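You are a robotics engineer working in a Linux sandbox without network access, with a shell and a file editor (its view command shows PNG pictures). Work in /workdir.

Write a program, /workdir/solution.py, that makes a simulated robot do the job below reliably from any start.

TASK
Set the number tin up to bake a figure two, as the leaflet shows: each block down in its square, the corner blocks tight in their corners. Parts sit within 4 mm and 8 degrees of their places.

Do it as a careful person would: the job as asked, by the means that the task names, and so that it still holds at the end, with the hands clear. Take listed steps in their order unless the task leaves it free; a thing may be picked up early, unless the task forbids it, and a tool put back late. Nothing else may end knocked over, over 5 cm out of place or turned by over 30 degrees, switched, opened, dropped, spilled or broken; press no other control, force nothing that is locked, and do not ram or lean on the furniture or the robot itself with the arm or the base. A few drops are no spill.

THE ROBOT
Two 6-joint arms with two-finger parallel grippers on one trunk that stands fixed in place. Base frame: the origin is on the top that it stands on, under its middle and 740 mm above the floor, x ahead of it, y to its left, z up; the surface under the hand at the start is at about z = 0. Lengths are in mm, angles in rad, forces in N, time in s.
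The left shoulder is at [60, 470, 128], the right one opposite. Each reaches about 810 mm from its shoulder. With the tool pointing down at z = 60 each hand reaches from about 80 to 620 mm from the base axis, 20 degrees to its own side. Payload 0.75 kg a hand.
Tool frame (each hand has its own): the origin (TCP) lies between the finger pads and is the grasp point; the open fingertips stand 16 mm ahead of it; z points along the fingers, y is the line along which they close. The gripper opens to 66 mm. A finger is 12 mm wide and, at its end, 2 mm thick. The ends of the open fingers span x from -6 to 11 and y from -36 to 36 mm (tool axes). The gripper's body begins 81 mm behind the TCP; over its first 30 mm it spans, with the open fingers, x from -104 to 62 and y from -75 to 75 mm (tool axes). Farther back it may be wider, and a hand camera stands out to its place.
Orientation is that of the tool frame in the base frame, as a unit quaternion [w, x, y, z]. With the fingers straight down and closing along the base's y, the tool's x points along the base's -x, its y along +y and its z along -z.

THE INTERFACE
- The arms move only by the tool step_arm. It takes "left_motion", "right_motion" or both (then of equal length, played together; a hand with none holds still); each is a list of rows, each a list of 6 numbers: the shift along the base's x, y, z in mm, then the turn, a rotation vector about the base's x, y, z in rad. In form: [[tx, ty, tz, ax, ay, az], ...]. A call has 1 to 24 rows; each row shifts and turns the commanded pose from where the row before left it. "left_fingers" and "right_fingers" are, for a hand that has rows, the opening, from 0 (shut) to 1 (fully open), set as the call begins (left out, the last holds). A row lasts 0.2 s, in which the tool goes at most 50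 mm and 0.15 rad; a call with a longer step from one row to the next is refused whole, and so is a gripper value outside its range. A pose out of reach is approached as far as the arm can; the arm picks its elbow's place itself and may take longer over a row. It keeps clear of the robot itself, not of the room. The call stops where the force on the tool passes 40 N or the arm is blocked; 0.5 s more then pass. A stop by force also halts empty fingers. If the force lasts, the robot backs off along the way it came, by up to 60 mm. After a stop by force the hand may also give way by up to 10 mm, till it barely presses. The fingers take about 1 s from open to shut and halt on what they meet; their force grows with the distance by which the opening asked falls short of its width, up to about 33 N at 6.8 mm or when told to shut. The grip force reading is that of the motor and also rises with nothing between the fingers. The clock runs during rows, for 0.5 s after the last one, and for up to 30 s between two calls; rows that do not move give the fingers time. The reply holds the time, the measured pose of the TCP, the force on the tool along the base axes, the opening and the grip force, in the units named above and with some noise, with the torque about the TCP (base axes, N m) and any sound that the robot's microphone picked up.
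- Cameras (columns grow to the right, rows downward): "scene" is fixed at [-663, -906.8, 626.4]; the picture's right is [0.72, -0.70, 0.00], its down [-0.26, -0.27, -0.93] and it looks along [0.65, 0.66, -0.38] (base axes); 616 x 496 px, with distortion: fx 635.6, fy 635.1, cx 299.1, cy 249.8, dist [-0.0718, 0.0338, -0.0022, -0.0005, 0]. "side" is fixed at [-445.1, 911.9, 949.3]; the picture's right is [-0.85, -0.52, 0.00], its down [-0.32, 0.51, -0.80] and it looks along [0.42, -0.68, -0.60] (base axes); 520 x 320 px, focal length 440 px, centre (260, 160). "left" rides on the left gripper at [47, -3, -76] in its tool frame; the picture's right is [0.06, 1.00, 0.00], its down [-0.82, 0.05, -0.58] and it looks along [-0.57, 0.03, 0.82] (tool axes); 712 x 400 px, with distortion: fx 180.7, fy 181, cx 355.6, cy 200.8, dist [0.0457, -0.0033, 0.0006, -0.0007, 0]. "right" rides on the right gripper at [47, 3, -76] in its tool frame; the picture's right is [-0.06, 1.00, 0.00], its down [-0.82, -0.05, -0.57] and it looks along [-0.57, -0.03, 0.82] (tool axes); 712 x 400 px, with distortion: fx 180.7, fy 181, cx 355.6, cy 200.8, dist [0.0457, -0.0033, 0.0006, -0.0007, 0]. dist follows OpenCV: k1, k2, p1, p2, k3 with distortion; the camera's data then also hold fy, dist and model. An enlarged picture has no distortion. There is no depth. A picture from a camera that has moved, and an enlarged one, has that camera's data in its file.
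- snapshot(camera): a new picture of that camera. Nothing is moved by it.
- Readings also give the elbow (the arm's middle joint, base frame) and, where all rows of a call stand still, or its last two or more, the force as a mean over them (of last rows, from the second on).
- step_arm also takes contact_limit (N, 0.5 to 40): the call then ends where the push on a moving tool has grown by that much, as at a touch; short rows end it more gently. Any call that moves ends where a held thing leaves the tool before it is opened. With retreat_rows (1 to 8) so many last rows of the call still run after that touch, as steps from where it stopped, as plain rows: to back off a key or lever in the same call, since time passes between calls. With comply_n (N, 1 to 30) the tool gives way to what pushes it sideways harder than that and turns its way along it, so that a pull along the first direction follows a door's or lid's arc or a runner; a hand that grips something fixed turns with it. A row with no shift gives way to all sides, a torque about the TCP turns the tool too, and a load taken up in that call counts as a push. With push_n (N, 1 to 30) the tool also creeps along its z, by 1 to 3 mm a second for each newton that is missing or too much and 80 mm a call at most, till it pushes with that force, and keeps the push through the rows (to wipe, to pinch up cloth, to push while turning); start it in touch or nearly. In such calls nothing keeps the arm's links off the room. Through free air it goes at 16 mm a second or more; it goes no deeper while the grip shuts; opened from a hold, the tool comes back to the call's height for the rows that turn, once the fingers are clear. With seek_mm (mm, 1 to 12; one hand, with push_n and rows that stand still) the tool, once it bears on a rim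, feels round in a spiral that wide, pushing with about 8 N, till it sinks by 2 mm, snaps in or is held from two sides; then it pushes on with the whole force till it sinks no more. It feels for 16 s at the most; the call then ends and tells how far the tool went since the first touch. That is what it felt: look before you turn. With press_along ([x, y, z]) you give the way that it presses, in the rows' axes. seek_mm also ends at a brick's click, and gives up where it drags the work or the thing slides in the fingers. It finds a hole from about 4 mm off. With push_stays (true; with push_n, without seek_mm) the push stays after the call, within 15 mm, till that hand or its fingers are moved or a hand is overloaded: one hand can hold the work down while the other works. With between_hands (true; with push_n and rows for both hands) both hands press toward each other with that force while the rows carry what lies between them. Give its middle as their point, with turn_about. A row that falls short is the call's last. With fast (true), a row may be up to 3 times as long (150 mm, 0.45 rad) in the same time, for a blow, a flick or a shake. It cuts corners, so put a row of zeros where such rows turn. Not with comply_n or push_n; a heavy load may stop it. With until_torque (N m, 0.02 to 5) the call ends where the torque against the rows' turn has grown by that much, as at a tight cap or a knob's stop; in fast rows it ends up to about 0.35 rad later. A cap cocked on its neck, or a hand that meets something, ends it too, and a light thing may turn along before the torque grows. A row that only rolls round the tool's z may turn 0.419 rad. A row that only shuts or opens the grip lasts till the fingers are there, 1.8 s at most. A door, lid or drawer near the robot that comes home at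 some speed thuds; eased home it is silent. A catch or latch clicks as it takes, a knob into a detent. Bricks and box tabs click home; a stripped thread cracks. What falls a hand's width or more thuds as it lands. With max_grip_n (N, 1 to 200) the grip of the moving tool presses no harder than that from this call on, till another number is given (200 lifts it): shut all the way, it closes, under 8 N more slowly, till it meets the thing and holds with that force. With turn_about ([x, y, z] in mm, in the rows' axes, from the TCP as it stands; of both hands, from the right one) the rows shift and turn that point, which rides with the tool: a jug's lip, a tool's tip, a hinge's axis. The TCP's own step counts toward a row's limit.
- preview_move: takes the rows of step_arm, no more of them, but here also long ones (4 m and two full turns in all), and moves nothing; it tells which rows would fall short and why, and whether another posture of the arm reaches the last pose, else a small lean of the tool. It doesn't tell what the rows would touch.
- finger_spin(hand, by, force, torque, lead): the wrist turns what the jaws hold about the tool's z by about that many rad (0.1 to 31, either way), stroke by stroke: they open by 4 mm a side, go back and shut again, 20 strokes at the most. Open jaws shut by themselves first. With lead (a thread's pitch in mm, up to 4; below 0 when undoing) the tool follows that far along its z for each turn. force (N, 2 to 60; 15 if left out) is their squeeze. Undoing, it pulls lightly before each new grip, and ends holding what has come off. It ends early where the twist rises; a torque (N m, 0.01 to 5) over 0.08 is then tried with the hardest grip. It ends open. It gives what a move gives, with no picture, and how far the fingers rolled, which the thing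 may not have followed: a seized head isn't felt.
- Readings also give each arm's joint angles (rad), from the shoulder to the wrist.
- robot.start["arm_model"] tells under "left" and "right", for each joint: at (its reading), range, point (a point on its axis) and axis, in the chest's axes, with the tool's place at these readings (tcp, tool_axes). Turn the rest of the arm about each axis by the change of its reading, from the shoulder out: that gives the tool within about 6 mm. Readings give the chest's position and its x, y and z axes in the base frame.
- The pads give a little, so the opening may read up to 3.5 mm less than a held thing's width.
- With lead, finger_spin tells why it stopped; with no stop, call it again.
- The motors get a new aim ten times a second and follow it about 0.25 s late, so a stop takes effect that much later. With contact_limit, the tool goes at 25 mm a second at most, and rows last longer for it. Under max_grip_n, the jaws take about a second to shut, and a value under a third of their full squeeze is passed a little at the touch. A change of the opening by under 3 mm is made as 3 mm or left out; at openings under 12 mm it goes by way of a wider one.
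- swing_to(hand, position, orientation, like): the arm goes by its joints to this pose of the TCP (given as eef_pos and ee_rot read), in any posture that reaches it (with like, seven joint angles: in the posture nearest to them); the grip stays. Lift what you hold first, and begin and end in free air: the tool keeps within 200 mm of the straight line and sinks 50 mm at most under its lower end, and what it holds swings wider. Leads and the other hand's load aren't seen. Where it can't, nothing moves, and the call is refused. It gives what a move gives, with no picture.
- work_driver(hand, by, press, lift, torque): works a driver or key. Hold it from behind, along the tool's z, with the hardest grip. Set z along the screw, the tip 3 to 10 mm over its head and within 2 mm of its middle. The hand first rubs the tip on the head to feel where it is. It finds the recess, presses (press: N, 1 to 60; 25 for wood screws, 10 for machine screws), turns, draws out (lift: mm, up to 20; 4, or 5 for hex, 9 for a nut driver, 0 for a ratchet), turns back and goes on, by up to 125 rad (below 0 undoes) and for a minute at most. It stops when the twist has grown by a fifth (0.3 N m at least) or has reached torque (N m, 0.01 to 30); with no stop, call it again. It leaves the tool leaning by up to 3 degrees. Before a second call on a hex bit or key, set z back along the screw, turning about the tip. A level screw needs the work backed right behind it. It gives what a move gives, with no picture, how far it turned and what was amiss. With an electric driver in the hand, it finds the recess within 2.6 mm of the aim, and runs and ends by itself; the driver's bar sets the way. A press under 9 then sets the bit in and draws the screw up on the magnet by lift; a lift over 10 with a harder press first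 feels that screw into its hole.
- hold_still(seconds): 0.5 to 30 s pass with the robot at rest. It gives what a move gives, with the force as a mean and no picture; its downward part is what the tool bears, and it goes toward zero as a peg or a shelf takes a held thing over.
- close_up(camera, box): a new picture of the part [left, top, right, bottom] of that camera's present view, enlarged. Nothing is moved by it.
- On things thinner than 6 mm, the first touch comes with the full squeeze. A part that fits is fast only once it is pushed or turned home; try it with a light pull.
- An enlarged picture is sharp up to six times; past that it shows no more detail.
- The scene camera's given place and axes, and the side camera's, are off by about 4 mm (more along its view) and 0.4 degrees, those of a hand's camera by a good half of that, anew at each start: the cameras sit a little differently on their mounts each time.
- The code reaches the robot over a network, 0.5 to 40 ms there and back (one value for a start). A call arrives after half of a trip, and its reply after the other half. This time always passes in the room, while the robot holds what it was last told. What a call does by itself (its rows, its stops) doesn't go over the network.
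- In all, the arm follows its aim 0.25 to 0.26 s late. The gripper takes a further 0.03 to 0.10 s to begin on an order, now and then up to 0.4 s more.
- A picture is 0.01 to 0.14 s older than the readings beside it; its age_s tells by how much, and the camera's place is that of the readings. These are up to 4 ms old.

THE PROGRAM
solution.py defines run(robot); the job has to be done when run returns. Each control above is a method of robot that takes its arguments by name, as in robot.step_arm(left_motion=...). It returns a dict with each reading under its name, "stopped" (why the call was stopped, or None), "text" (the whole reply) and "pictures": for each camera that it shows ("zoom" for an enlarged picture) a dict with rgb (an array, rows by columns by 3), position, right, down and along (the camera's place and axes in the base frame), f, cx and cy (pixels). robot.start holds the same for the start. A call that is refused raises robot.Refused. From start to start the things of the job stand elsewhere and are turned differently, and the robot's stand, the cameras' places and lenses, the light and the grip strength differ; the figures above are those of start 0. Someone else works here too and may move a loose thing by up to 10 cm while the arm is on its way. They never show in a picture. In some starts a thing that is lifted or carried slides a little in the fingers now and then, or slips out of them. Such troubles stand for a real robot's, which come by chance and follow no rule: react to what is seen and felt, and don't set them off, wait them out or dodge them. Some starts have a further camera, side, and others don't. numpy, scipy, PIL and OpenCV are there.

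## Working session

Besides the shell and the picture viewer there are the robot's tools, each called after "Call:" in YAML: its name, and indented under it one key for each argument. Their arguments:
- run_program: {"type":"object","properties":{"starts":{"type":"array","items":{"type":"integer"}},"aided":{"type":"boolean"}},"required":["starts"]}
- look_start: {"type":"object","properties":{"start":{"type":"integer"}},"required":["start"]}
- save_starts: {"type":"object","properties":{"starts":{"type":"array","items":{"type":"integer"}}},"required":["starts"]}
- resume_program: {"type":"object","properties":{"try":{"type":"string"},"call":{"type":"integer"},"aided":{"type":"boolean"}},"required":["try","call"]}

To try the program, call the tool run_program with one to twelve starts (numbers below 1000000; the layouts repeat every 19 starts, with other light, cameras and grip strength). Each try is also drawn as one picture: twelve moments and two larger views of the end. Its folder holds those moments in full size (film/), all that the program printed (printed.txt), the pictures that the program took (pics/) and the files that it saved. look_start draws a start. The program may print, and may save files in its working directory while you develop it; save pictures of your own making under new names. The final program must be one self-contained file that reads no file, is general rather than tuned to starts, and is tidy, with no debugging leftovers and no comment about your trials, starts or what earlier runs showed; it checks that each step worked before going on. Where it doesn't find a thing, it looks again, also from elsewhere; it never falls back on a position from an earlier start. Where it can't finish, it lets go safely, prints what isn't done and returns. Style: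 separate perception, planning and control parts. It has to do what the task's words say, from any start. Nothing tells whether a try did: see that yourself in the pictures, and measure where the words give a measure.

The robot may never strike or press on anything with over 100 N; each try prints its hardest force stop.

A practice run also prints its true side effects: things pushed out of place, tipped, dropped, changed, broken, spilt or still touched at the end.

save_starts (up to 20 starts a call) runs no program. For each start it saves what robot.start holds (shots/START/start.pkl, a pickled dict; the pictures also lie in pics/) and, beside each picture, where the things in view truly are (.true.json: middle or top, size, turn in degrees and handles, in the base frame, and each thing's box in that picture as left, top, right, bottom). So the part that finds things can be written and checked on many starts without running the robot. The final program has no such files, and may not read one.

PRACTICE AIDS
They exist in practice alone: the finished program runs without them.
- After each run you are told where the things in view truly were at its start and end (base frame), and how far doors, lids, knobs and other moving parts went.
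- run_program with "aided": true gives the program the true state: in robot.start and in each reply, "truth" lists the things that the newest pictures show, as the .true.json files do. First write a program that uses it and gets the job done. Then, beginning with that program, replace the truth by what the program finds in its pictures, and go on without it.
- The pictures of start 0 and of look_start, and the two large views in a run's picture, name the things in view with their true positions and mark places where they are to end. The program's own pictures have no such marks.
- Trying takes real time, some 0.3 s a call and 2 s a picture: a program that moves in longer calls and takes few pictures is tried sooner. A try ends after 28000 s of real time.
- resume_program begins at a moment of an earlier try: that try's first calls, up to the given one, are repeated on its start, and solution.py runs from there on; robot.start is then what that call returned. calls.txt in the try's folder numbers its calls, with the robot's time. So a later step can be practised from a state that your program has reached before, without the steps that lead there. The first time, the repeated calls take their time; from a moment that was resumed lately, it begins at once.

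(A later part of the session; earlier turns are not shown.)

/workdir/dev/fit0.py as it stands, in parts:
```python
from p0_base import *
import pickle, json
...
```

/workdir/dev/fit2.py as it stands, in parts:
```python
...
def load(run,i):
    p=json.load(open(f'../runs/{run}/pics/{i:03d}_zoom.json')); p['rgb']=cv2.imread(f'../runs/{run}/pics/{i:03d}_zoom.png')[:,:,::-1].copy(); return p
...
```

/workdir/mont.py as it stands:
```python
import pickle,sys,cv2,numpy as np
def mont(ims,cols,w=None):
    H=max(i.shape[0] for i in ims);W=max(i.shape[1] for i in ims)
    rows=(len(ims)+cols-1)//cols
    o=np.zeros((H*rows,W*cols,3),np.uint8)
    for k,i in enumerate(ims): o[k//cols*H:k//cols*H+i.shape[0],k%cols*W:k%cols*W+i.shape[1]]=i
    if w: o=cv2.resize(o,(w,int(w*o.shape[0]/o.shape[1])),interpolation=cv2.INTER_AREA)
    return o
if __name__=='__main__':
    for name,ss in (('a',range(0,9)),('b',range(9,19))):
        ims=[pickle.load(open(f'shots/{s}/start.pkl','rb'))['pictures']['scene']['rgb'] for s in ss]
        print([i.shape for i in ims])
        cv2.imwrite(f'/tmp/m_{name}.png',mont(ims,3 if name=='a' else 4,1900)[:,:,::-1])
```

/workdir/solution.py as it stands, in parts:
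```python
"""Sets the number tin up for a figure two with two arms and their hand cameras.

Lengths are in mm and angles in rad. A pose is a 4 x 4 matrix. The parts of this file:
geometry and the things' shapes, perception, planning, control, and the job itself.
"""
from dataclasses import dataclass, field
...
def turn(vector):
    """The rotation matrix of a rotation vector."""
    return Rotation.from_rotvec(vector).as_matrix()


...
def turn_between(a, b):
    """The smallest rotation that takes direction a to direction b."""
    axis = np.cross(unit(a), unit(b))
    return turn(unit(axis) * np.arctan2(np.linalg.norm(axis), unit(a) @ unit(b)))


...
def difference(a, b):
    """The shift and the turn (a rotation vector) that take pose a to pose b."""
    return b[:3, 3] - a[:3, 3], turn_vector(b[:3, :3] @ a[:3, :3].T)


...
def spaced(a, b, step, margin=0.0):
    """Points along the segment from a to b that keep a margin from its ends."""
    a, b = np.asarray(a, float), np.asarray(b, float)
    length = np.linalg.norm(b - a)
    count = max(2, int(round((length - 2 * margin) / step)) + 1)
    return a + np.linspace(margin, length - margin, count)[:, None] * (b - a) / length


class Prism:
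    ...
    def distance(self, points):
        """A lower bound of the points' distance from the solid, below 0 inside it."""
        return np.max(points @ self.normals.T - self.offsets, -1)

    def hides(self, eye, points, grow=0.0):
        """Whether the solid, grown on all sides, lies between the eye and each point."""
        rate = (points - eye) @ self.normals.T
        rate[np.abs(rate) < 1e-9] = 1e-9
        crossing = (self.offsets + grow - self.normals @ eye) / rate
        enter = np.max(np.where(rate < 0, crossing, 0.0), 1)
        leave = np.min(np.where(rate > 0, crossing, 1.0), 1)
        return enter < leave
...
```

View /tmp/a.png

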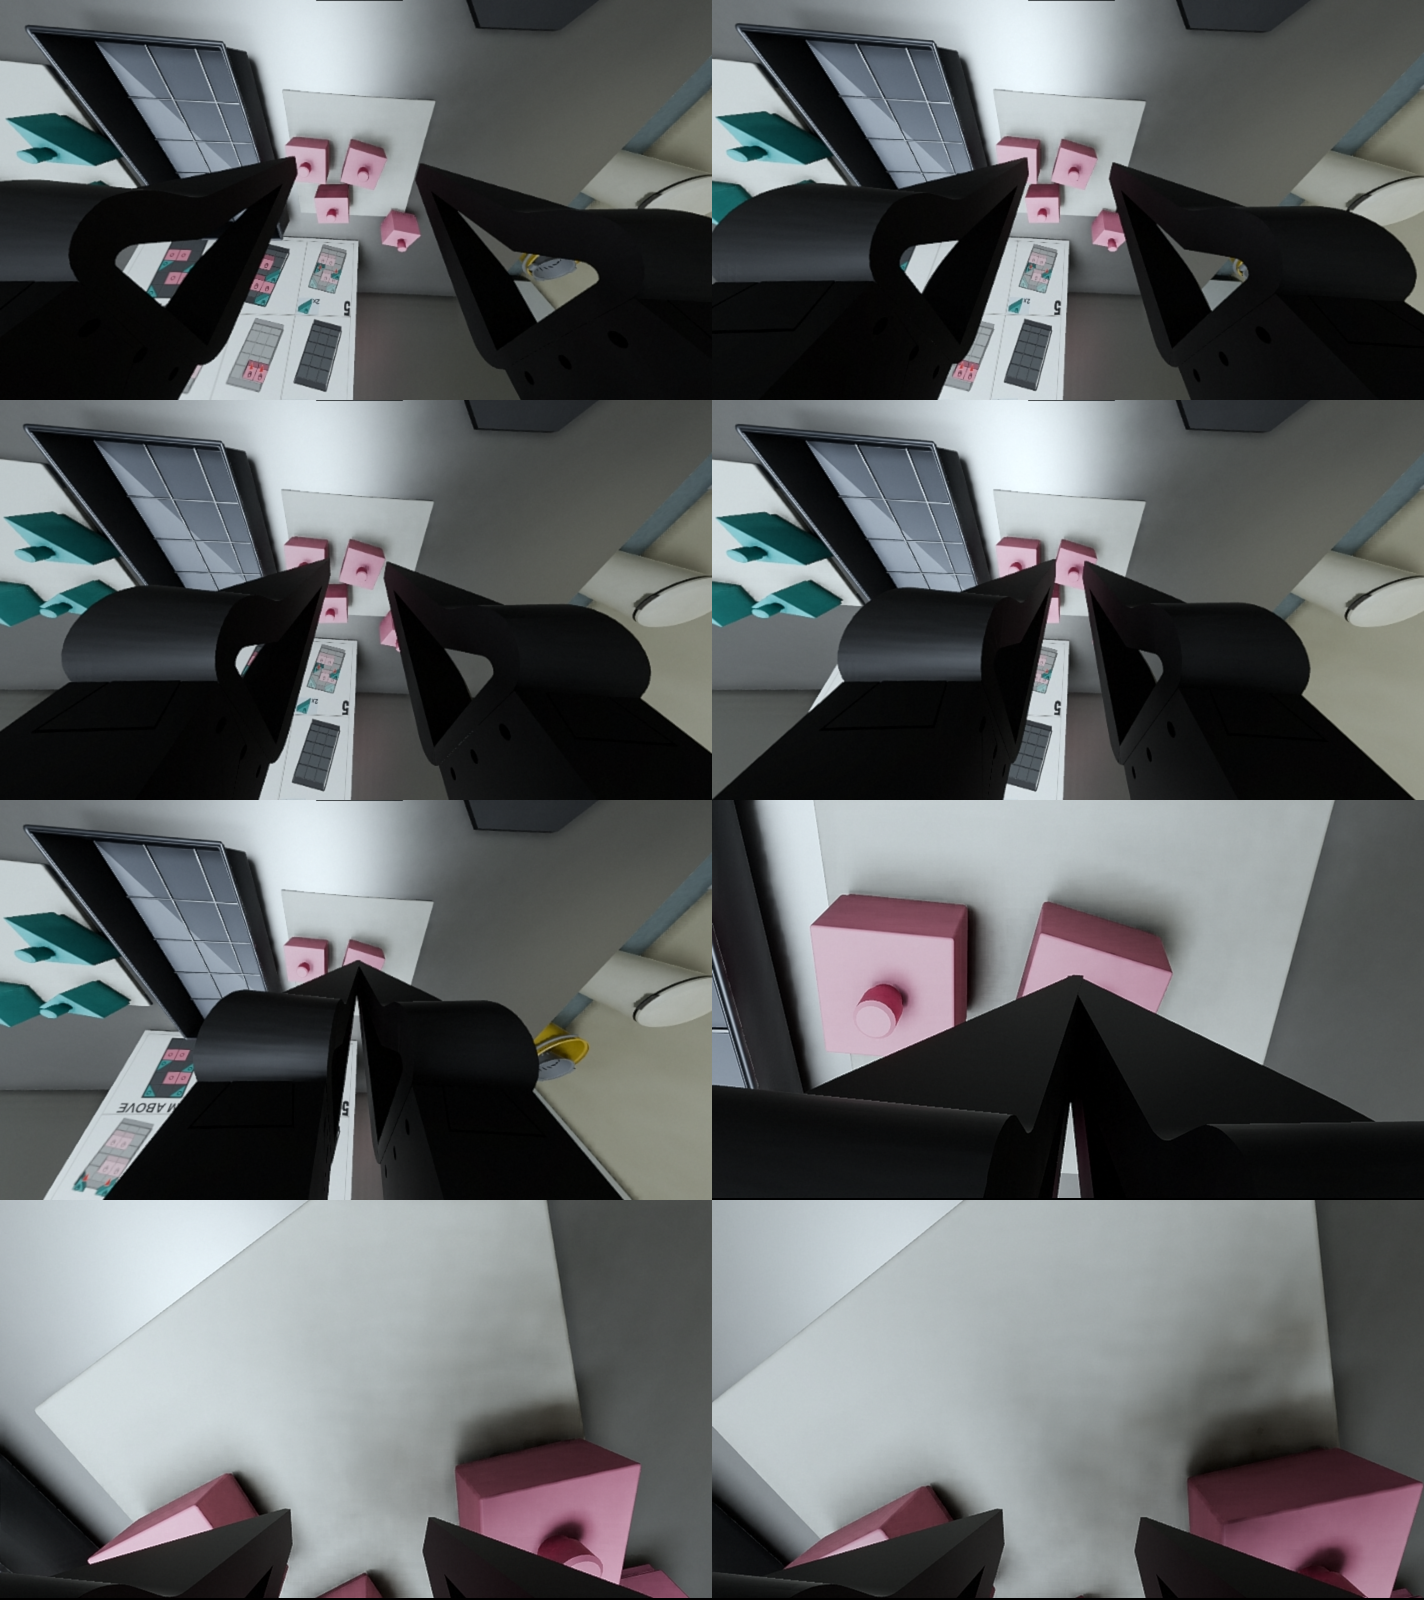

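View /tmp/b.png

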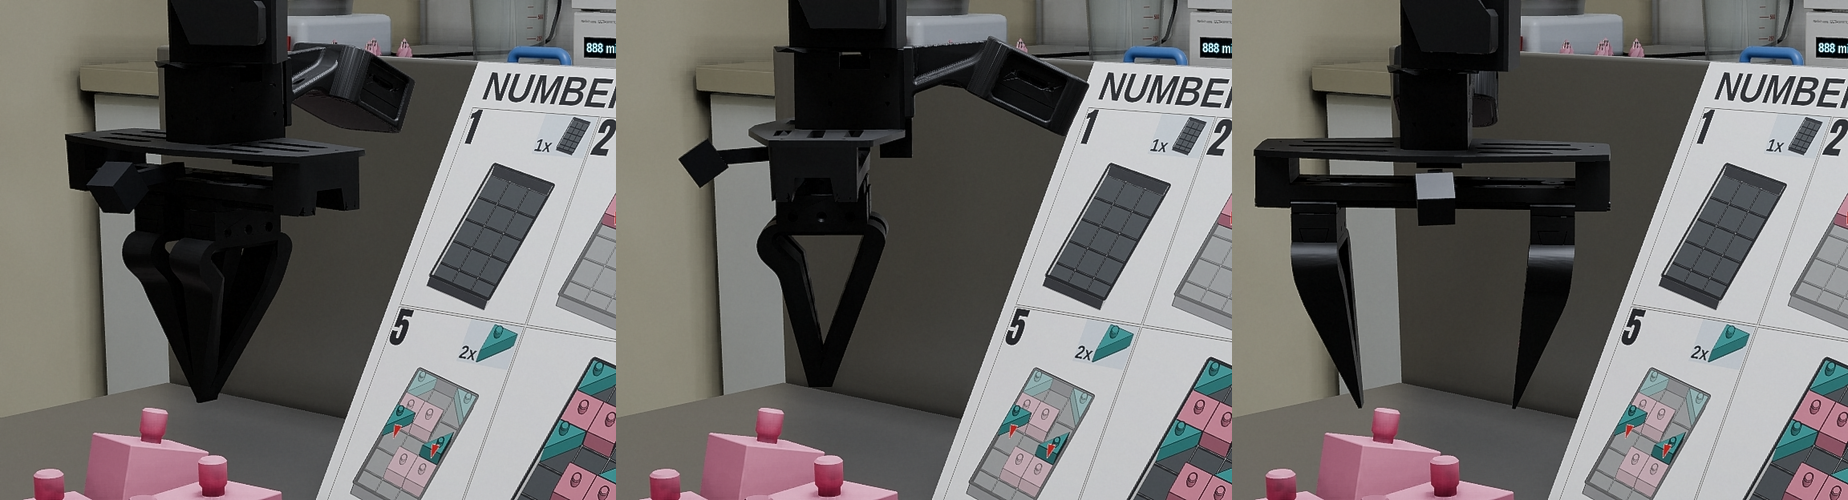

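```bash
cd /workdir; python -c "
import pickle,numpy as np,cv2
np.set_printoptions(precision=3,suppress=True,linewidth=200)
s=pickle.load(open('shots/0/start.pkl','rb'))
for h in ('left','right'):
  for k,v in s['arm_model'][h].items(): print(h,k,v)
print({k:v for k,v in s['pictures']['left'].items() if k!='rgb'})
s2,log,al=pickle.load(open('runs/007_start4/log.pkl','rb'))
print({k:v for k,v in log[5][2].items() if k!='rgb'}, log[5][2]['rgb'].shape)
print(log[5][3])
from mont import mont
ims=[]
for i in range(19):
  s=pickle.load(open(f'shots/{i}/start.pkl','rb'))
  p=s['pictures']['left']; print(i,p['f'],p['fy'],p['cx'],p['cy'],p['dist'],p['rgb'].shape,s['left_gripper_width'])
  ims.append(p['rgb'][:,:,::-1])
cv2.imwrite('/tmp/a.png',mont(ims,4,2000))
"
```

```text
left at [0.91351, 0.3159, 0.0, 1.18333, -0.00017, 1.65998, 0.90687]
left range [[-3.05433, 3.05433], [-1.81514, 1.22173], [0.0, 0.0], [0.03491, 3.10669], [-3.05433, 3.05433], [-1.8326, 2.19911], [-3.05433, 3.05433]]
left point [[60.0, 470.0, -48.0], [60.0, 470.0, 0.0], [60.0, 470.0, 0.0], [151.5, 351.4, 266.7], [273.4, 193.5, 281.0], [334.4, 114.5, 288.1], [333.3, 116.0, 183.4]]
left axis [[0.0, 0.0, -1.0], [0.7916, 0.611, 0.0], [0.0, 0.0, 0.0], [0.7916, 0.611, 0.0], [-0.6095, 0.7896, -0.0715], [0.7916, 0.611, 0.0002], [0.0106, -0.0141, 0.9998]]
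left slides [False, False, False, False, False, False, False]
left tcp [332.3, 117.4, 88.4]
left tool_axes [[-0.9999, 0.0056, 0.0098], [0.0057, 0.9999, 0.014], [-0.0098, 0.0141, -0.9999]]
right at [0.90967, 0.30072, 0.0, 1.20498, 0.00035, 1.65178, 0.90513]
right range [[-3.05433, 3.05433], [-1.81514, 1.22173], [0.0, 0.0], [0.03491, 3.10669], [-3.05433, 3.05433], [-1.8326, 2.19911], [-3.05433, 3.05433]]
right point [[60.0, -470.0, -48.0], [60.0, -470.0, 0.0], [60.0, -470.0, 0.0], [149.5, -355.0, 268.9], [272.0, -197.4, 281.9], [333.3, -118.7, 288.4], [332.2, -120.0, 183.7]]
right axis [[0.0, 0.0, 1.0], [-0.7893, 0.614, 0.0], [0.0, 0.0, 0.0], [-0.7893, 0.614, 0.0], [0.6127, 0.7876, 0.065], [-0.7893, 0.614, 0.0004], [-0.0101, -0.0124, -0.9999]]
right slides [False, False, False, False, False, False, False]
right tcp [331.4, -121.1, 88.7]
right tool_axes [[-1.0, -0.0037, 0.0094], [-0.0038, 0.9999, -0.0123], [-0.0093, -0.0124, -0.9999]]
{'position': array([286.1, 114.1, 291.4]), 'right': array([-0.056,  0.998,  0.014]), 'down': array([0.823, 0.038, 0.566]), 'along': array([ 0.565,  0.043, -0.824]), 'f': 180.7, 'cx': 355.6, 'cy': 200.8, 'fy': 181.0, 'dist': array([ 0.046, -0.003,  0.001, -0.001,  0.   ]), 'model': 'radial', 'age_s': 0.035}
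{'position': array([202. , 300.1, 281.6]), 'right': array([-0.071,  0.997, -0.041]), 'down': array([0.824, 0.082, 0.561]), 'along': array([ 0.562,  0.006, -0.827]), 'f': 647.9, 'cx': 354.1, 'cy': 321.7, 'age_s': 0.024} (398, 712, 3)
[{'name': 'number tin', 'centre': [330.0, 95.0, 25.0], 'size': [163.0, 267.0, 50.0], 'yaw': -88.0, 'tilt': 0, 'foot_top_z': [0.0, 50.0]}, {'name': 'square tin block', 'centre': [313.0, 314.0, 41.0], 'size': [51.0, 51.0, 66.0], 'yaw': 166.0, 'tilt': 0, 'foot_top_z': [8.0, 74.0]}, {'name': 'square tin block', 'centre': [311.0, 238.0, 41.0], 'size': [51.0, 51.0, 66.0], 'yaw': 88.0, 'tilt': 0, 'foot_top_z': [8.0, 74.0]}, {'name': 'square tin block', 'centre': [444.0, 394.0, 38.0], 'size': [51.0, 51.0, 66.0], 'yaw': -103.0, 'tilt': 14, 'foot_top_z': [-1.0, 78.0]}, {'name': 'square tin block', 'centre': [386.0, 271.0, 41.0], 'size': [51.0, 51.0, 66.0], 'yaw': -176.0, 'tilt': 0, 'foot_top_z': [8.0, 74.0]}, {'name': 'corner tin block', 'centre': [304.0, -49.0, 41.0], 'size': [51.0, 51.0, 66.0], 'yaw': 88.0, 'tilt': 0, 'foot_top_z': [8.0, 74.0]}, {'name': 'corner tin block', 'centre': [258.0, -233.0, 41.0], 'size': [51.0, 51.0, 66.0], 'yaw': 130.0, 'tilt': 0, 'foot_top_z': [8.0, 74.0]}, {'name': 'corner tin block', 'centre': [412.0, -107.0, 41.0], 'size': [51.0, 51.0, 66.0], 'yaw': -59.0, 'tilt': 0, 'foot_top_z': [8.0, 74.0]}, {'name': 'corner tin block', 'centre': [417.0, -233.0, 41.0], 'size': [51.0, 51.0, 66.0], 'yaw': -98.0, 'tilt': 0, 'foot_top_z': [8.0, 74.0]}, {'name': 'square block board', 'centre': [330.0, 305.0, 4.0], 'size': [200.0, 200.0, 8.0], 'yaw': -90.0, 'tilt': 0, 'foot_top_z': [0.0, 8.0]}, {'name': 'corner block board', 'centre': [330.0, -155.0, 4.0], 'size': [200.0, 200.0, 8.0], 'yaw': -90.0, 'tilt': 0, 'foot_top_z': [0.0, 8.0]}, {'name':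 'number tin leaflet', 'centre': [595.0, 109.0, 133.0], 'size': [420.0, 193.0, 265.0], 'yaw': -91.0, 'tilt': 0, 'foot_top_z': [0.0, 265.0]}]
0 180.7 181.0 355.6 200.8 [ 0.046 -0.003  0.001 -0.001  0.   ] (400, 712, 3) 66.0
1 180.7 181.0 355.6 200.8 [ 0.046 -0.003  0.001 -0.001  0.   ] (400, 712, 3) 65.9
2 180.7 181.0 355.6 200.8 [ 0.046 -0.003  0.001 -0.001  0.   ] (400, 712, 3) 66.0
3 180.7 181.0 355.6 200.8 [ 0.046 -0.003  0.001 -0.001  0.   ] (400, 712, 3) 65.9
4 180.7 181.0 355.6 200.8 [ 0.046 -0.003  0.001 -0.001  0.   ] (400, 712, 3) 66.0
5 180.7 181.0 355.6 200.8 [ 0.046 -0.003  0.001 -0.001  0.   ] (400, 712, 3) 66.0
6 180.7 181.0 355.6 200.8 [ 0.046 -0.003  0.001 -0.001  0.   ] (400, 712, 3) 66.0
7 180.7 181.0 355.6 200.8 [ 0.046 -0.003  0.001 -0.001  0.   ] (400, 712, 3) 66.1
8 180.7 181.0 355.6 200.8 [ 0.046 -0.003  0.001 -0.001  0.   ] (400, 712, 3) 65.9
9 180.7 181.0 355.6 200.8 [ 0.046 -0.003  0.001 -0.001  0.   ] (400, 712, 3) 66.0
10 180.7 181.0 355.6 200.8 [ 0.046 -0.003  0.001 -0.001  0.   ] (400, 712, 3) 65.9
11 180.7 181.0 355.6 200.8 [ 0.046 -0.003  0.001 -0.001  0.   ] (400, 712, 3) 65.9
12 180.7 181.0 355.6 200.8 [ 0.046 -0.003  0.001 -0.001  0.   ] (400, 712, 3) 65.9
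13 180.7 181.0 355.6 200.8 [ 0.046 -0.003  0.001 -0.001  0.   ] (400, 712, 3) 66.0
14 180.7 181.0 355.6 200.8 [ 0.046 -0.003  0.001 -0.001  0.   ] (400, 712, 3) 65.9
15 180.7 181.0 355.6 200.8 [ 0.046 -0.003  0.001 -0.001  0.   ] (400, 712, 3) 66.0
16 180.7 181.0 355.6 200.8 [ 0.046 -0.003  0.001 -0.001  0.   ] (400, 712, 3) 65.9
17 180.7 181.0 355.6 200.8 [ 0.046 -0.003  0.001 -0.001  0.   ] (400, 712, 3) 66.0
18 180.7 181.0 355.6 200.8 [ 0.046 -0.003  0.001 -0.001  0.   ] (400, 712, 3) 65.9
```

View /tmp/a.png

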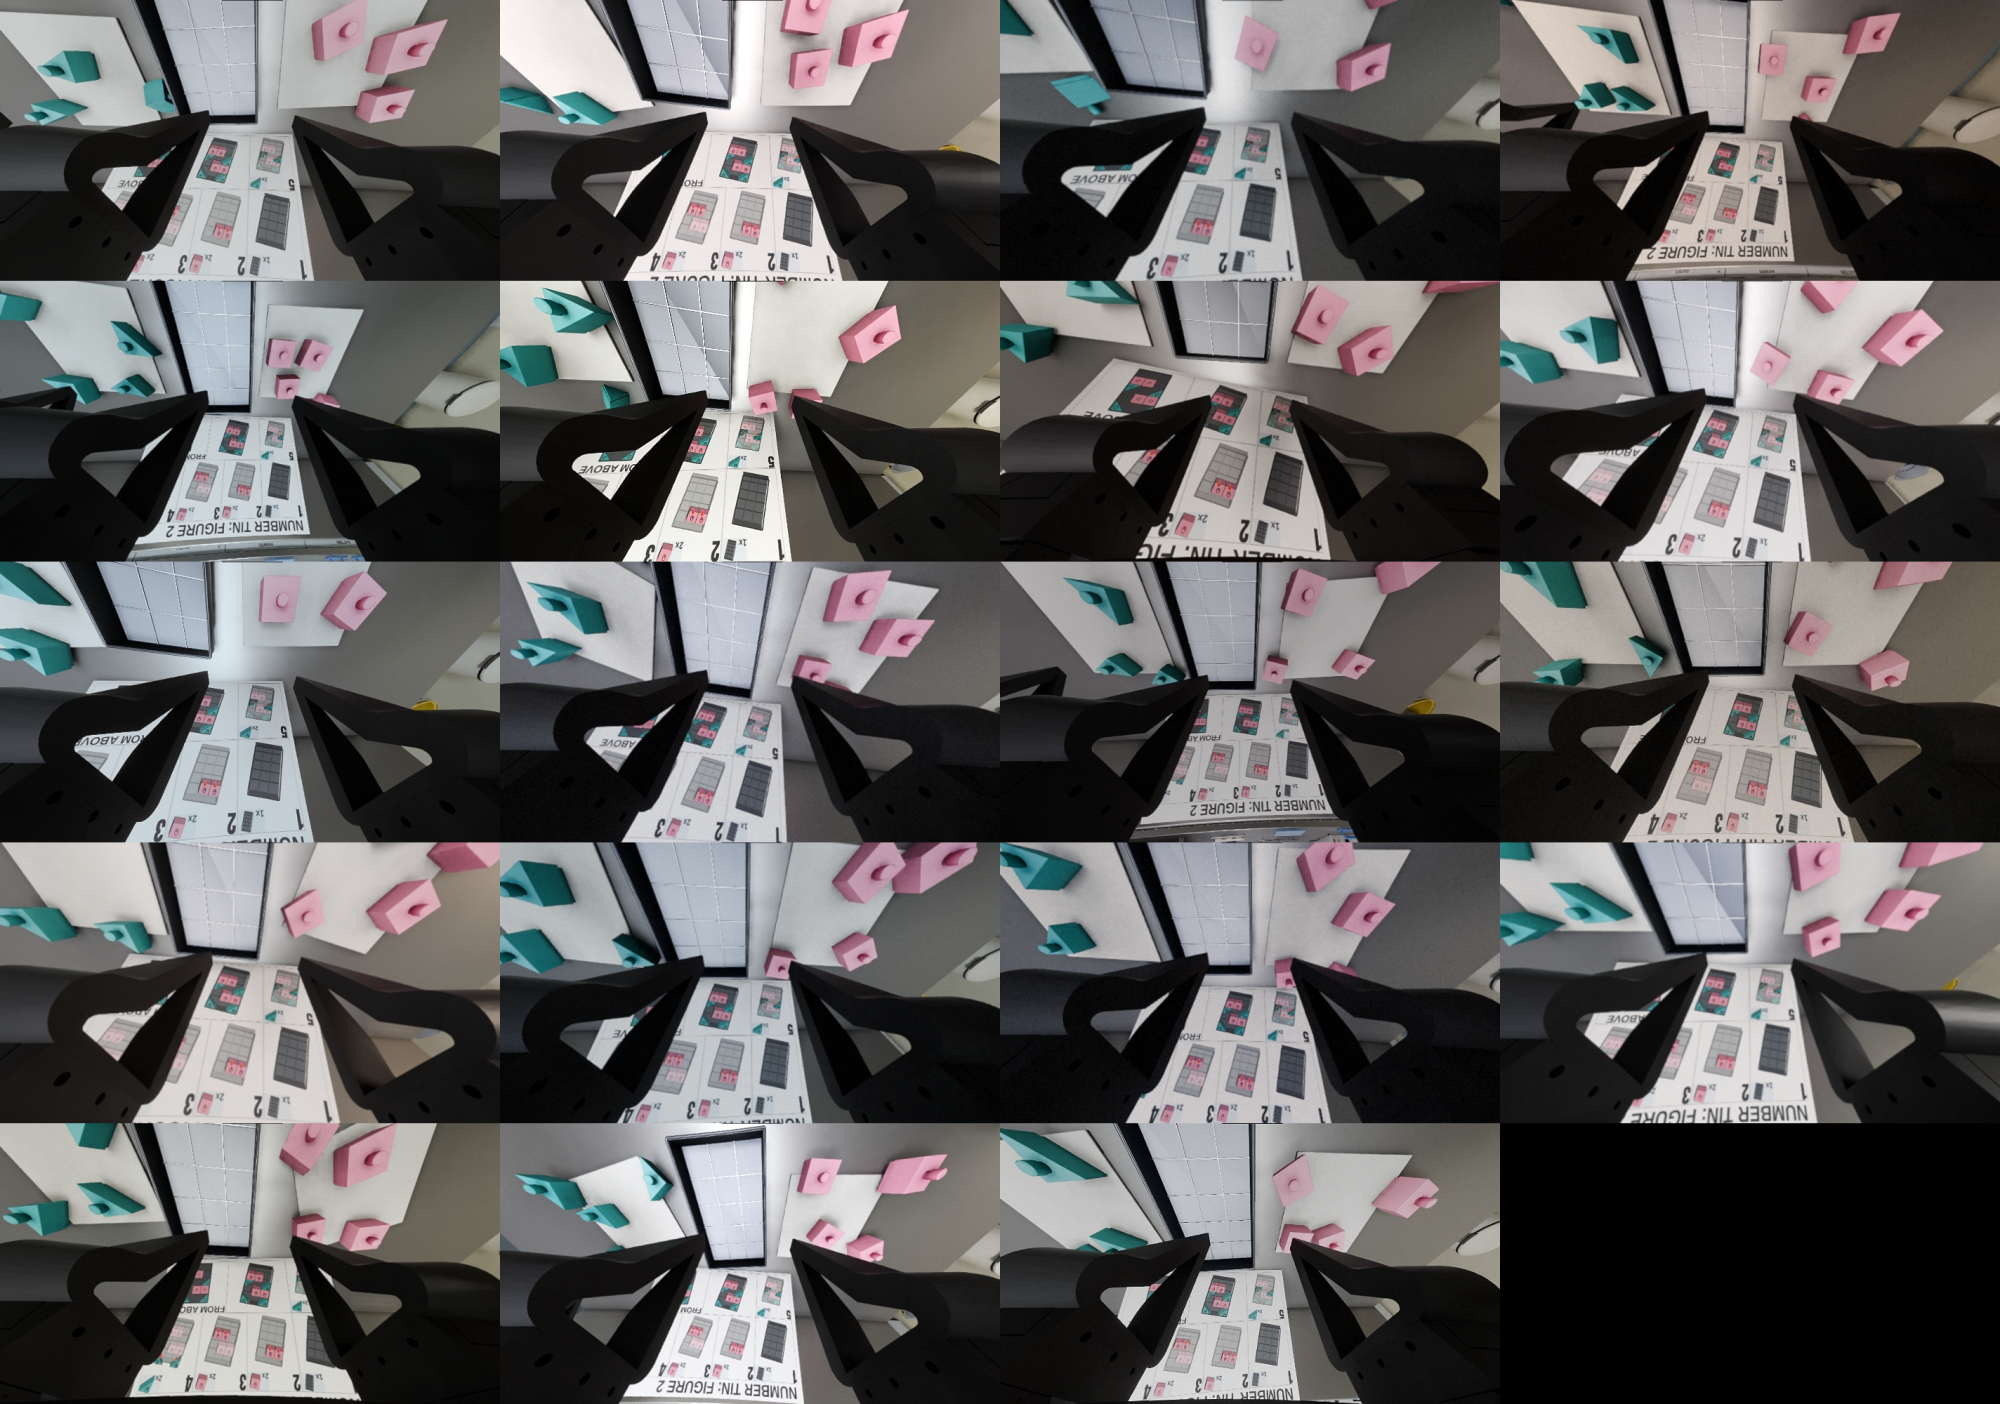

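```bash
cd /workdir/dev; time python fit1.py | cut -c1-220; python - <<'E'
import cv2,pickle,sys
sys.path.insert(0,'..')
from mont import mont
s,log=pickle.load(open('../runs/006_start4/log.pkl','rb'))
cv2.imwrite('/tmp/a.png',mont([log[i][2]['rgb'][:,:,::-1] for i in (1,5,9,13,17,21)],2))
E
```

```text
{'hx': 129.84, 'hy': 77.71, 'zf': 2.21, 'zr': 4.36, 'rx': 26.0, 'ry': 26.0, 'bead': 2.16, 'br': 2.0, 'top': 0.65, 'zt': 49.82}
{'hx': 129.49, 'hy': 77.46, 'zf': 4.06, 'zr': 5.47, 'rx': 26.0, 'ry': 25.99, 'bead': 3.51, 'br': 2.0, 'top': 1.41, 'zt': 49.2}
{'hx': 129.44, 'hy': 77.44, 'zf': 4.24, 'zr': 5.56, 'rx': 26.0, 'ry': 25.99, 'bead': 3.61, 'br': 2.0, 'top': 1.53, 'zt': 48.97}
left [331.1  95.1 214.7] d [ 3.96  1.95 -2.35] w [ 2.31 -0.89 -0.05] w tool [-2.31 -0.89  0.02] [(120, 0.08), (81, 0.08), (256, 0.09), (78, 0.2)] [0.944, 0.38, 0.0, 1.091, 0.0, 1.684, 0.946]
left [375.6  98.  231.4] d [ 1.58  2.49 -6.1 ] w [ 2.89 -0.23  0.12] w tool [-2.71 -0.26 -0.99] [(124, 0.1), (89, 0.08), (266, 0.1), (84, 0.33)] [0.773, 0.77, 0.0, 0.391, 0.281, 2.173, 0.918]
left [380.7 138.9 123.6] d [ 3.39  1.62 -1.3 ] w [ 2.4  -0.55 -0.48] w tool [-2.41 -0.53  0.42] [(79, 0.13), (31, 0.08), (149, 0.27), (35, 0.09)] [0.798, 0.396, 0.0, 1.37, 0.01, 1.396, 0.784]
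left [377.6  96.7 135.8] d [ 3.12  2.52 -1.83] w [ 2.23 -0.84 -0.36] w tool [-2.23 -0.82  0.41] [(79, 0.1), (39, 0.09), (173, 0.15), (40, 0.1)] [0.867, 0.466, 0.0, 1.216, -0.003, 1.438, 0.86]
left [280.9  92.1 125.6] d [ 4.55  2.26 -1.81] w [ 2.12 -1.15 -0.59] w tool [-2.12 -1.15  0.57] [(48, 0.13), (36, 0.13), (193, 0.07), (39, 0.08)] [1.044, 0.312, 0.0, 1.492, -0.005, 1.351, 1.042]
left [280.2  49.4 134. ] d [ 4.27  2.13 -2.35] w [ 2.18 -1.27 -0.45] w tool [-2.18 -1.27  0.49] [(79, 0.13), (46, 0.05), (181, 0.08), (47, 0.05)] [1.091, 0.415, 0.0, 1.307, -0.005, 1.407, 1.093]
left [281.5  43.5 106.4] d [ 4.54  2.14 -2.19] w [ 2.1  -1.11 -0.6 ] w tool [-2.1  -1.11  0.61] [(54, 0.06), (28, 0.07), (127, 0.07), (27, 0.06)] [1.091, 0.457, 0.0, 1.333, 0.002, 1.344, 1.094]
left [327.8  92.7 116.3] d [ 4.14  3.65 -1.71] w [ 2.13 -0.88 -0.61] w tool [-0.88 -2.14  0.57] [(76, 0.06), (32, 0.2), (200, 0.08), (32, 0.09)] [0.953, 0.408, 0.0, 1.375, -0.002, 1.381, 1.738]
left [328.9  97.3 129.2] d [ 2.76  1.47 -2.26] w [ 2.11 -1.02 -0.55] w tool [-2.23  0.78  0.44] [(77, 0.1), (29, 0.11), (210, 0.07), (36, 0.09)] [0.932, 0.4, 0.0, 1.346, 0.031, 1.433, 0.141]
left [332.8  94.5 132. ] d [ 1.61  1.55 -2.17] w [ 1.98 -0.96 -0.51] w tool [-0.97  1.99  0.46] [(131, 0.1), (26, 0.06), (215, 0.05), (61, 0.02)] [0.93, 0.394, 0.0, 1.346, 0.028, 1.414, -0.635]
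left [330.4  96.  130.5] d [ 0.91  2.69 -2.44] w [ 1.78 -0.79 -0.51] w tool [0.71 1.82 0.47] [(79, 0.07), (35, 0.07), (213, 0.07), (36, 0.05)] [0.934, 0.389, 0.0, 1.36, 0.026, 1.407, -1.426]
left [329.4  96.5 135.5] d [ 3.14  1.47 -2.37] w [ 2.06 -1.1  -0.47] w tool [-2.23  0.69  0.47] [(78, 0.1), (33, 0.08), (226, 0.09), (37, 0.08)] [0.96, 0.387, 0.0, 1.344, -0.035, 1.431, 0.169]
left [327.1  92.  135.1] d [ 3.66  4.43 -1.59] w [ 2.31 -0.74 -0.43] w tool [ 0.74 -2.32  0.39] [(86, 0.11), (14, 0.2), (252, 0.06), (17, 0.16)] [0.962, 0.403, 0.0, 1.319, -0.014, 1.449, 2.527]
right [305.   -1.  223.8] d [ 3.59 -1.62 -4.15] w [ 1.34  2.26 -0.39] w tool [-1.35  2.25  0.4 ] [(61, 0.06), (85, 0.09), (232, 0.07), (77, 0.19)] [1.089, 0.84, 0.0, 0.248, 0.0, 2.053, 1.082]
right [278.9  41.9 133.1] d [ 2.37 -1.92 -4.04] w [ 1.21  2.59 -1.22] w tool [-1.2   2.59  1.24] [(80, 0.13), (44, 0.04), (161, 0.08), (53, 0.03)] [1.166, 0.805, 0.0, 0.634, 0.0, 1.695, 1.168]
right [289.2  53.6 129.3] d [ 2.85 -1.23 -4.03] w [ 1.21  2.5  -0.87] w tool [-1.63  2.24  0.87] [(83, 0.12), (44, 0.06), (166, 0.08), (44, 0.03)] [1.157, 0.995, 0.0, 0.278, 0.002, 1.866, 0.981]
real	0m26.677s
user	0m28.220s
sys	0m0.643s
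```

View /tmp/a.png

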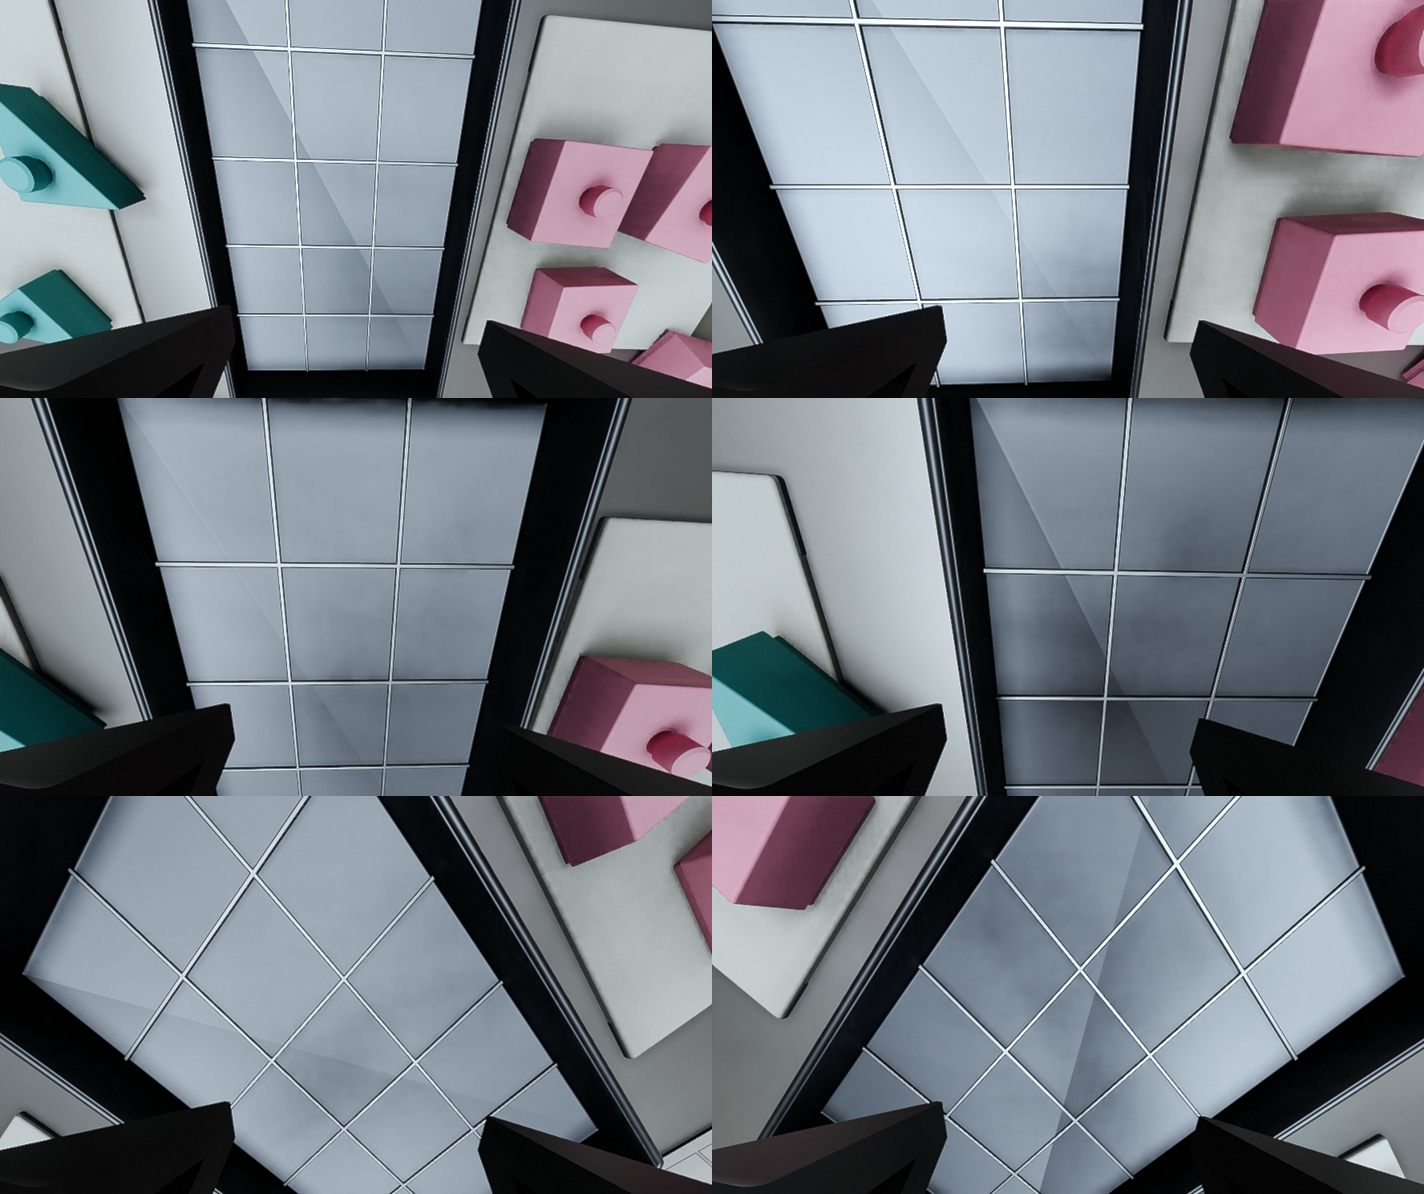

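```bash
cd /workdir/dev; cp p0_base.py old_p0_base.py; sed -i 's/from p0_base import/from old_p0_base import/' fit0.py
cat > p0_base.py <<'E'
"""Sets the number tin up for a figure two with two arms and their hand cameras.

Lengths are in mm and angles in rad. A pose is a 4 x 4 matrix. The parts of this file:
geometry, the things' shapes, perception, planning, control, and the job itself.
"""
from dataclasses import dataclass, field
from functools import cached_property, lru_cache

import cv2
import numpy as np
from scipy.ndimage import gaussian_filter1d
from scipy.spatial import ConvexHull
from scipy.spatial.transform import Rotation

# ======================================================================================
# Geometry
# ======================================================================================

X, Y, Z = np.eye(3)
DEG = np.pi / 180


def length(v):
    return np.linalg.norm(v, axis=-1)


def dot(a, b):
    return np.sum(a * b, -1)


def unit(v):
    return np.asarray(v, float) / np.maximum(length(v), 1e-12)[..., None]


def turn(vector):
    """The rotation matrix of a rotation vector."""
    return Rotation.from_rotvec(vector).as_matrix()


def turn_vector(matrix):
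    return Rotation.from_matrix(matrix).as_rotvec()


def angle_between(a, b):
    return np.arccos(np.clip(dot(unit(a), unit(b)), -1, 1))


def turn_between(a, b):
    """The smallest rotation that takes direction a to direction b."""
    return turn(unit(np.cross(a, b) + 1e-9 * X) * angle_between(a, b))


def wrap(angle, period=2 * np.pi):
    return (angle + period / 2) % period - period / 2


def pose(position=(0, 0, 0), rotation=np.eye(3)):
    """One pose, or a stack of them if positions or rotations are stacked."""
    stack = np.broadcast_shapes(np.shape(position)[:-1], np.shape(rotation)[:-2])
    result = np.zeros(stack + (4, 4))
    result[..., :3, :3], result[..., :3, 3], result[..., 3, 3] = rotation, position, 1
    return result


def flat_pose(x, y, z, yaw):
    return pose((x, y, z), turn(Z * yaw))


def inverse(t):
    return np.linalg.inv(t)


def rotate(t, vectors):
    return np.asarray(vectors, float) @ np.swapaxes(t[..., :3, :3], -1, -2)


def apply(t, points):
    """Points of a pose's frame in the outer frame; a stack of poses gives a stack of them."""
    return rotate(t, points) + (t[..., None, :3, 3] if np.ndim(points) > 1 else t[..., :3, 3])


def shifted(t, shift):
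    return pose(t[..., :3, 3] + shift, t[..., :3, :3])


def turned(t, spin, pivot):
    """Pose t turned by a rotation vector about a point."""
    return pose(pivot - turn(spin) @ pivot, turn(spin)) @ t


def yaw_of(t):
    return float(np.arctan2(t[1, 0] - t[0, 1], t[0, 0] + t[1, 1]))


def tilt_of(t):
    return angle_between(t[..., :3, 2], Z)


def difference(a, b):
    """The shift and the turn (a rotation vector) that take pose a to pose b."""
    return b[:3, 3] - a[:3, 3], turn_vector(b[:3, :3] @ a[:3, :3].T)


def blend(a, b, share):
    shift, spin = difference(a, b)
    return pose(a[:3, 3] + share * shift, turn(share * spin) @ a[:3, :3])


def grid(*axes):
    return np.stack(np.meshgrid(*axes, indexing="ij"), -1).reshape(-1, len(axes)).astype(float)


def spaced(a, b, step, margin=0.0):
    """Points along the segment from a to b that keep a margin from its ends."""
    a, b = np.asarray(a, float), np.asarray(b, float)
    count = max(2, round((length(b - a) - 2 * margin) / step) + 1)
    return a + np.linspace(margin, length(b - a) - margin, count)[:, None] * unit(b - a)


def compass(count):
    """Level unit vectors, evenly spread."""
    angles = np.arange(count) * 2 * np.pi / count
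    return np.c_[np.cos(angles), np.sin(angles), np.zeros(count)]


class Solid:
    """The convex hull of some corners."""

    def __init__(self, corners):
        self.corners = np.asarray(corners, float)
        planes = np.unique(np.round(ConvexHull(self.corners).equations, 4) + 0.0, axis=0)
        self.normals, self.offsets = planes[:, :3], -planes[:, 3]

    @classmethod
    def prism(cls, outline, low, high):
        return cls([(p[0], p[1], z) for z in (low, high) for p in outline])

    @classmethod
    def box(cls, xs, ys, zs):
        return cls(grid(xs, ys, zs))

    def distance(self, points):
        """A lower bound of the points' distance from the solid, below 0 inside it."""
        return np.max(points @ self.normals.T - self.offsets, -1)

    def hides(self, eye, points, grow):
        """Whether the solid, grown on all sides, lies between the eye and each point."""
        rate = (points - eye) @ self.normals.T
        rate[np.abs(rate) < 1e-9] = 1e-9
        crossing = (self.offsets + grow - self.normals @ eye) / rate
        enter = np.max(np.where(rate < 0, crossing, 0.0), -1)
        leave = np.min(np.where(rate > 0, crossing, 1.0), -1)
        return enter < leave

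    def edges(self):
        """Each edge as its two ends and the normals of the two faces that meet in it."""
        on_face = np.abs(self.corners @ self.normals.T - self.offsets) < 0.1
        for i, j in zip(*np.triu_indices(len(self.corners), 1)):
            faces = self.normals[on_face[i] & on_face[j]]
            if len(faces) == 2:
                yield self.corners[i], self.corners[j], faces[0], faces[1]

    def frame(self, step):
        """Points along all edges."""
        return np.vstack([spaced(a, b, step) for a, b, _, _ in self.edges()])

E
cat > p1_shapes.py <<'E'

# ======================================================================================
# Shapes
# ======================================================================================

PITCH = 52.0            # of the tin's squares
TIN_FLOOR = 4.0         # heights above the table
TIN_RIB = 5.5
TIN_RIM = 50.0
BOARD_TOP = 8.0
BLOCK_HALF = 25.5
BLOCK_FOOT = 6.4        # heights above a block's underside
BLOCK_TOP = 46.0
KNOB_TOP = 66.0
KNOB_RADIUS = 7.5
FINGER_TIP = 16.0       # ahead of the TCP
FULL_OPENING = 66.0

# How a line of a shape shows in a picture.
EDGE = 0                # any change of colour
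CURVE = 1               # the same, but only where it is the shape's outline
RIM = 2                 # dark inside and light outside, where it is the shape's outline
FOOT = 3                # a dark wall that stands on a light floor
RIDGE = 4               # a thin light line


class Shape:
    """Solids that fill a thing, and points along the lines that it shows in a picture.

    Each line is (points, tangents, one face's normal, the other's, rounding radius, kind).
    """

    def __init__(self, solids, lines):
        self.solids = solids
        self.corners = np.vstack([solid.corners for solid in solids])
        self.points, self.tangents, self.first, self.second = (
            np.vstack([np.broadcast_to(line[i], line[0].shape) for line in lines])
            for i in range(4))
        self.radii, self.kinds = (
            np.concatenate([np.full(len(line[0]), line[i]) for line in lines]) for i in (4, 5))

    def facing(self, eyes):
        """Which line points show from each eye, and which of them are on the outline."""
        first, second = (eyes @ normals.T > dot(normals, self.points)
                         for normals in (self.first, self.second))
        outline = first != second
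        return np.where(np.isin(self.kinds, (CURVE, RIM)), outline, first | second), outline

    def lines_from(self, eye):
        """Points, tangents, outward directions, kinds and outline flags of what the eye sees."""
        shows, outline = self.facing(eye)
        middle = self.first + self.second
        axis = self.points - (self.radii / (1 + dot(self.first, self.second)))[:, None] * middle
        grazing = unit(np.cross(axis - eye, self.tangents))
        grazing *= np.sign(dot(grazing, middle))[:, None]
        outward = np.where(outline[:, None], grazing, unit(middle))
        points = axis + self.radii[:, None] * outward
        for solid in self.solids:
            shows &= (self.kinds == RIM) | ~solid.hides(eye, points, -0.4)
        return tuple(a[shows] for a in (points, self.tangents, outward, self.kinds, outline))


def lines_of(solid, step, margin, radius=0.0, wanted=lambda a, b: True):
    return [(spaced(a, b, step, min(margin, length(b - a) / 3)), unit(b - a), n, m, radius, EDGE)
            for a, b, n, m in solid.edges() if wanted(a, b)]


class BlockShape(Shape):
    """A block on an inset foot with a knob on top. Its origin is its square's middle, below."""

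    def __init__(self, name, tint, outline, foot, knob, turns):
        self.name, self.tint = name, tint
        self.knob = np.array([*knob, 0.0])
        self.symmetries = pose(rotation=turn(np.outer(np.arange(turns) * 2 * np.pi / turns, Z)))
        self.body = Solid.prism(outline, BLOCK_FOOT, BLOCK_TOP)
        self.middle = self.body.corners.mean(0)
        foot, ring = Solid.prism(foot, 0, BLOCK_FOOT), compass(16)
        head = Solid.prism(self.knob + KNOB_RADIUS * ring, 52, 64.5)
        neck = Solid.prism(self.knob + 5.75 * ring, BLOCK_TOP, KNOB_TOP)
        lines = lines_of(self.body, 3.3, 4, 0.35)
        lines += lines_of(foot, 5, 5, 0.35, lambda a, b: a[2] == b[2] == 0)
        around = np.cross(Z, ring)
        lines += [(self.knob + 6 * ring + KNOB_TOP * Z, around, Z, unit(ring + Z), 0, EDGE),
                  (self.knob + KNOB_RADIUS * ring + 64.5 * Z, around, unit(ring + Z), ring, 0, EDGE),
                  (self.knob + KNOB_RADIUS * ring + 52 * Z, around, -Z, ring, 0, CURVE),
                  (self.knob + 5.75 * ring + BLOCK_TOP * Z, around, ring, ring, 0, EDGE)]
        lines += [(spaced(a, b, 3, 1.5), Z, n, m, KNOB_RADIUS, CURVE)
                  for a, b, n, m in head.edges() if a[2] != b[2]]
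        super().__init__([self.body, foot, head, neck], lines)


def square_shape():
    corners = grid((-1, 1), (-1, 1))
    return BlockShape("square", 1, BLOCK_HALF * corners, 24.0 * corners, (0, 0), 4)


def corner_shape():
    """Half a square, with its right angle at (-x, -y)."""
    corners = np.array([(-1, -1), (1, -1), (-1, 1)])
    foot = [(-24, -24), (21.9, -24), (-24, 21.9)]
    return BlockShape("corner", -1, BLOCK_HALF * corners, foot, (-10.45, -10.45), 1)


def tin_shape():
    """The tin's x runs from the figure's foot to its head; its origin is on the table."""
    half = np.array([2.5, 1.5, 0]) * PITCH
    solids, lines = [], []
    for out in compass(4).round():
        along = np.cross(Z, out)
        middle, side = out * half, along * half
        solids.append(Solid([middle + a * out + b * (side + 4 * along) + c * Z
                             for a, b, c in grid((0, 4), (-1, 1), (0, TIN_RIM))]))
        wall = spaced(middle - side, middle + side, 4, 5)
        lines += [(wall - 0.55 * out + (TIN_FLOOR + 0.2) * Z, along, -out, -out, 0, FOOT),
                  (wall + 5.05 * out + TIN_RIM * Z, along, out, Z, 2, RIM)]
    for across, along, count in ((X, Y, 5), (Y, X, 3)):
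        for i in range(1, count):
            middle = (i - count / 2) * PITCH * across + TIN_RIB * Z
            rib = spaced(middle - along * half, middle + along * half, 4, 4)
            lines.append((rib, along, Z, Z, 0, RIDGE))
    return Shape(solids, lines)


def board_shape():
    board = Solid.box((-100, 100), (-100, 100), (0, BOARD_TOP))
    return Shape([board], lines_of(board, 6, 8, 0, lambda a, b: a[2] == b[2] > 0))


def leaflet_shape():
    """A sheet that leans back, toward +x, on a prop; its origin is the middle of its foot."""
    stand = Solid([(x, y, z) for y in (-210, 210) for x, z in ((0, 0), (134, 265), (193, 0))])
    return Shape([stand], lines_of(stand, 10, 10, 0, lambda a, b: max(a[0], b[0]) < 150))


@lru_cache
def fingers_shape(opening):
    """Both fingers in the tool's frame."""
    solids, lines = [], []
    for side in (np.array([1, 1, 1]), np.array([1, -1, 1])):
        sections = ((6, 0, 2, FINGER_TIP), (27, 4, 25, -36), (27, 4, 26, -50), (20, 4, 27, -66))
        solids.append(Solid([side * (x * half, opening / 2 + y, z) for half, inner, outer, z
                             in sections for x in (-1, 1) for y in (inner, outer)]))
        outer, inner, back = (side * (x, opening / 2 + y, FINGER_TIP) for x, y in FINGER_CORNERS)
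        for a, b, out in ((outer, outer + side * FINGER_RISE[0], X), (inner, back, -Y * side),
                          (back, back + side * FINGER_RISE[1], -Y * side)):
            lines.append((spaced(a, b, 1.5, 2), unit(b - a), out, -Z if out[0] else Z, 0, RIM))
    return Shape(solids, lines)


FINGER_CORNERS = ((6, 2), (6, 0), (-6, 0))
FINGER_RISE = ((9, 9, -25), (-9, 1, -25))

SQUARE, CORNER = square_shape(), corner_shape()
TIN, BOARD, LEAFLET = tin_shape(), board_shape(), leaflet_shape()


@dataclass(eq=False)
class Thing:
    shape: Shape
    pose: np.ndarray

    def distance(self, points):
        local = apply(inverse(self.pose), points)
        return np.min([solid.distance(local) for solid in self.shape.solids], 0)

    def hides(self, eye, points, grow=1.5):
        back = inverse(self.pose)
        eye, points = apply(back, eye), apply(back, points)
        return np.any([solid.hides(eye, points, grow) for solid in self.shape.solids], 0)

E
cat > build.sh <<'E'
#!/bin/sh
# usage: build.sh out parts...
out=$1; shift; cat "$@" > $out
E
chmod +x build.sh; cat p0_base.py p1_shapes.py > /tmp/lib.py; cd /tmp; python -c "
from lib import *
for s in (SQUARE,CORNER,TIN,BOARD,LEAFLET,fingers_shape(66)): print(len(s.points),[len(x.normals) for x in s.solids], len(s.lines_from(np.array([47.,3,-76]) if s is fingers_shape(66) else np.array([-80.,30,200]))[0]))
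"
cd /workdir; python - <<'E'
import pickle,cv2
from mont import mont
ims=[]
for i in (0,2,3,4,9,13):
  s=pickle.load(open(f'shots/{i}/start.pkl','rb'))
  for h in ('left','right'): ims.append(cv2.resize(s['pictures'][h]['rgb'][140:260,250:470,::-1],None,fx=3,fy=3,interpolation=cv2.INTER_CUBIC))
cv2.imwrite('/tmp/a.png',mont(ims,3))
E
```

```text
320 [6, 6, 18, 18] 180
285 [5, 5, 18, 18] 147
680 [6, 6, 6, 6] 680
128 [6] 128
140 [5] 140
78 [16, 16] 44
```

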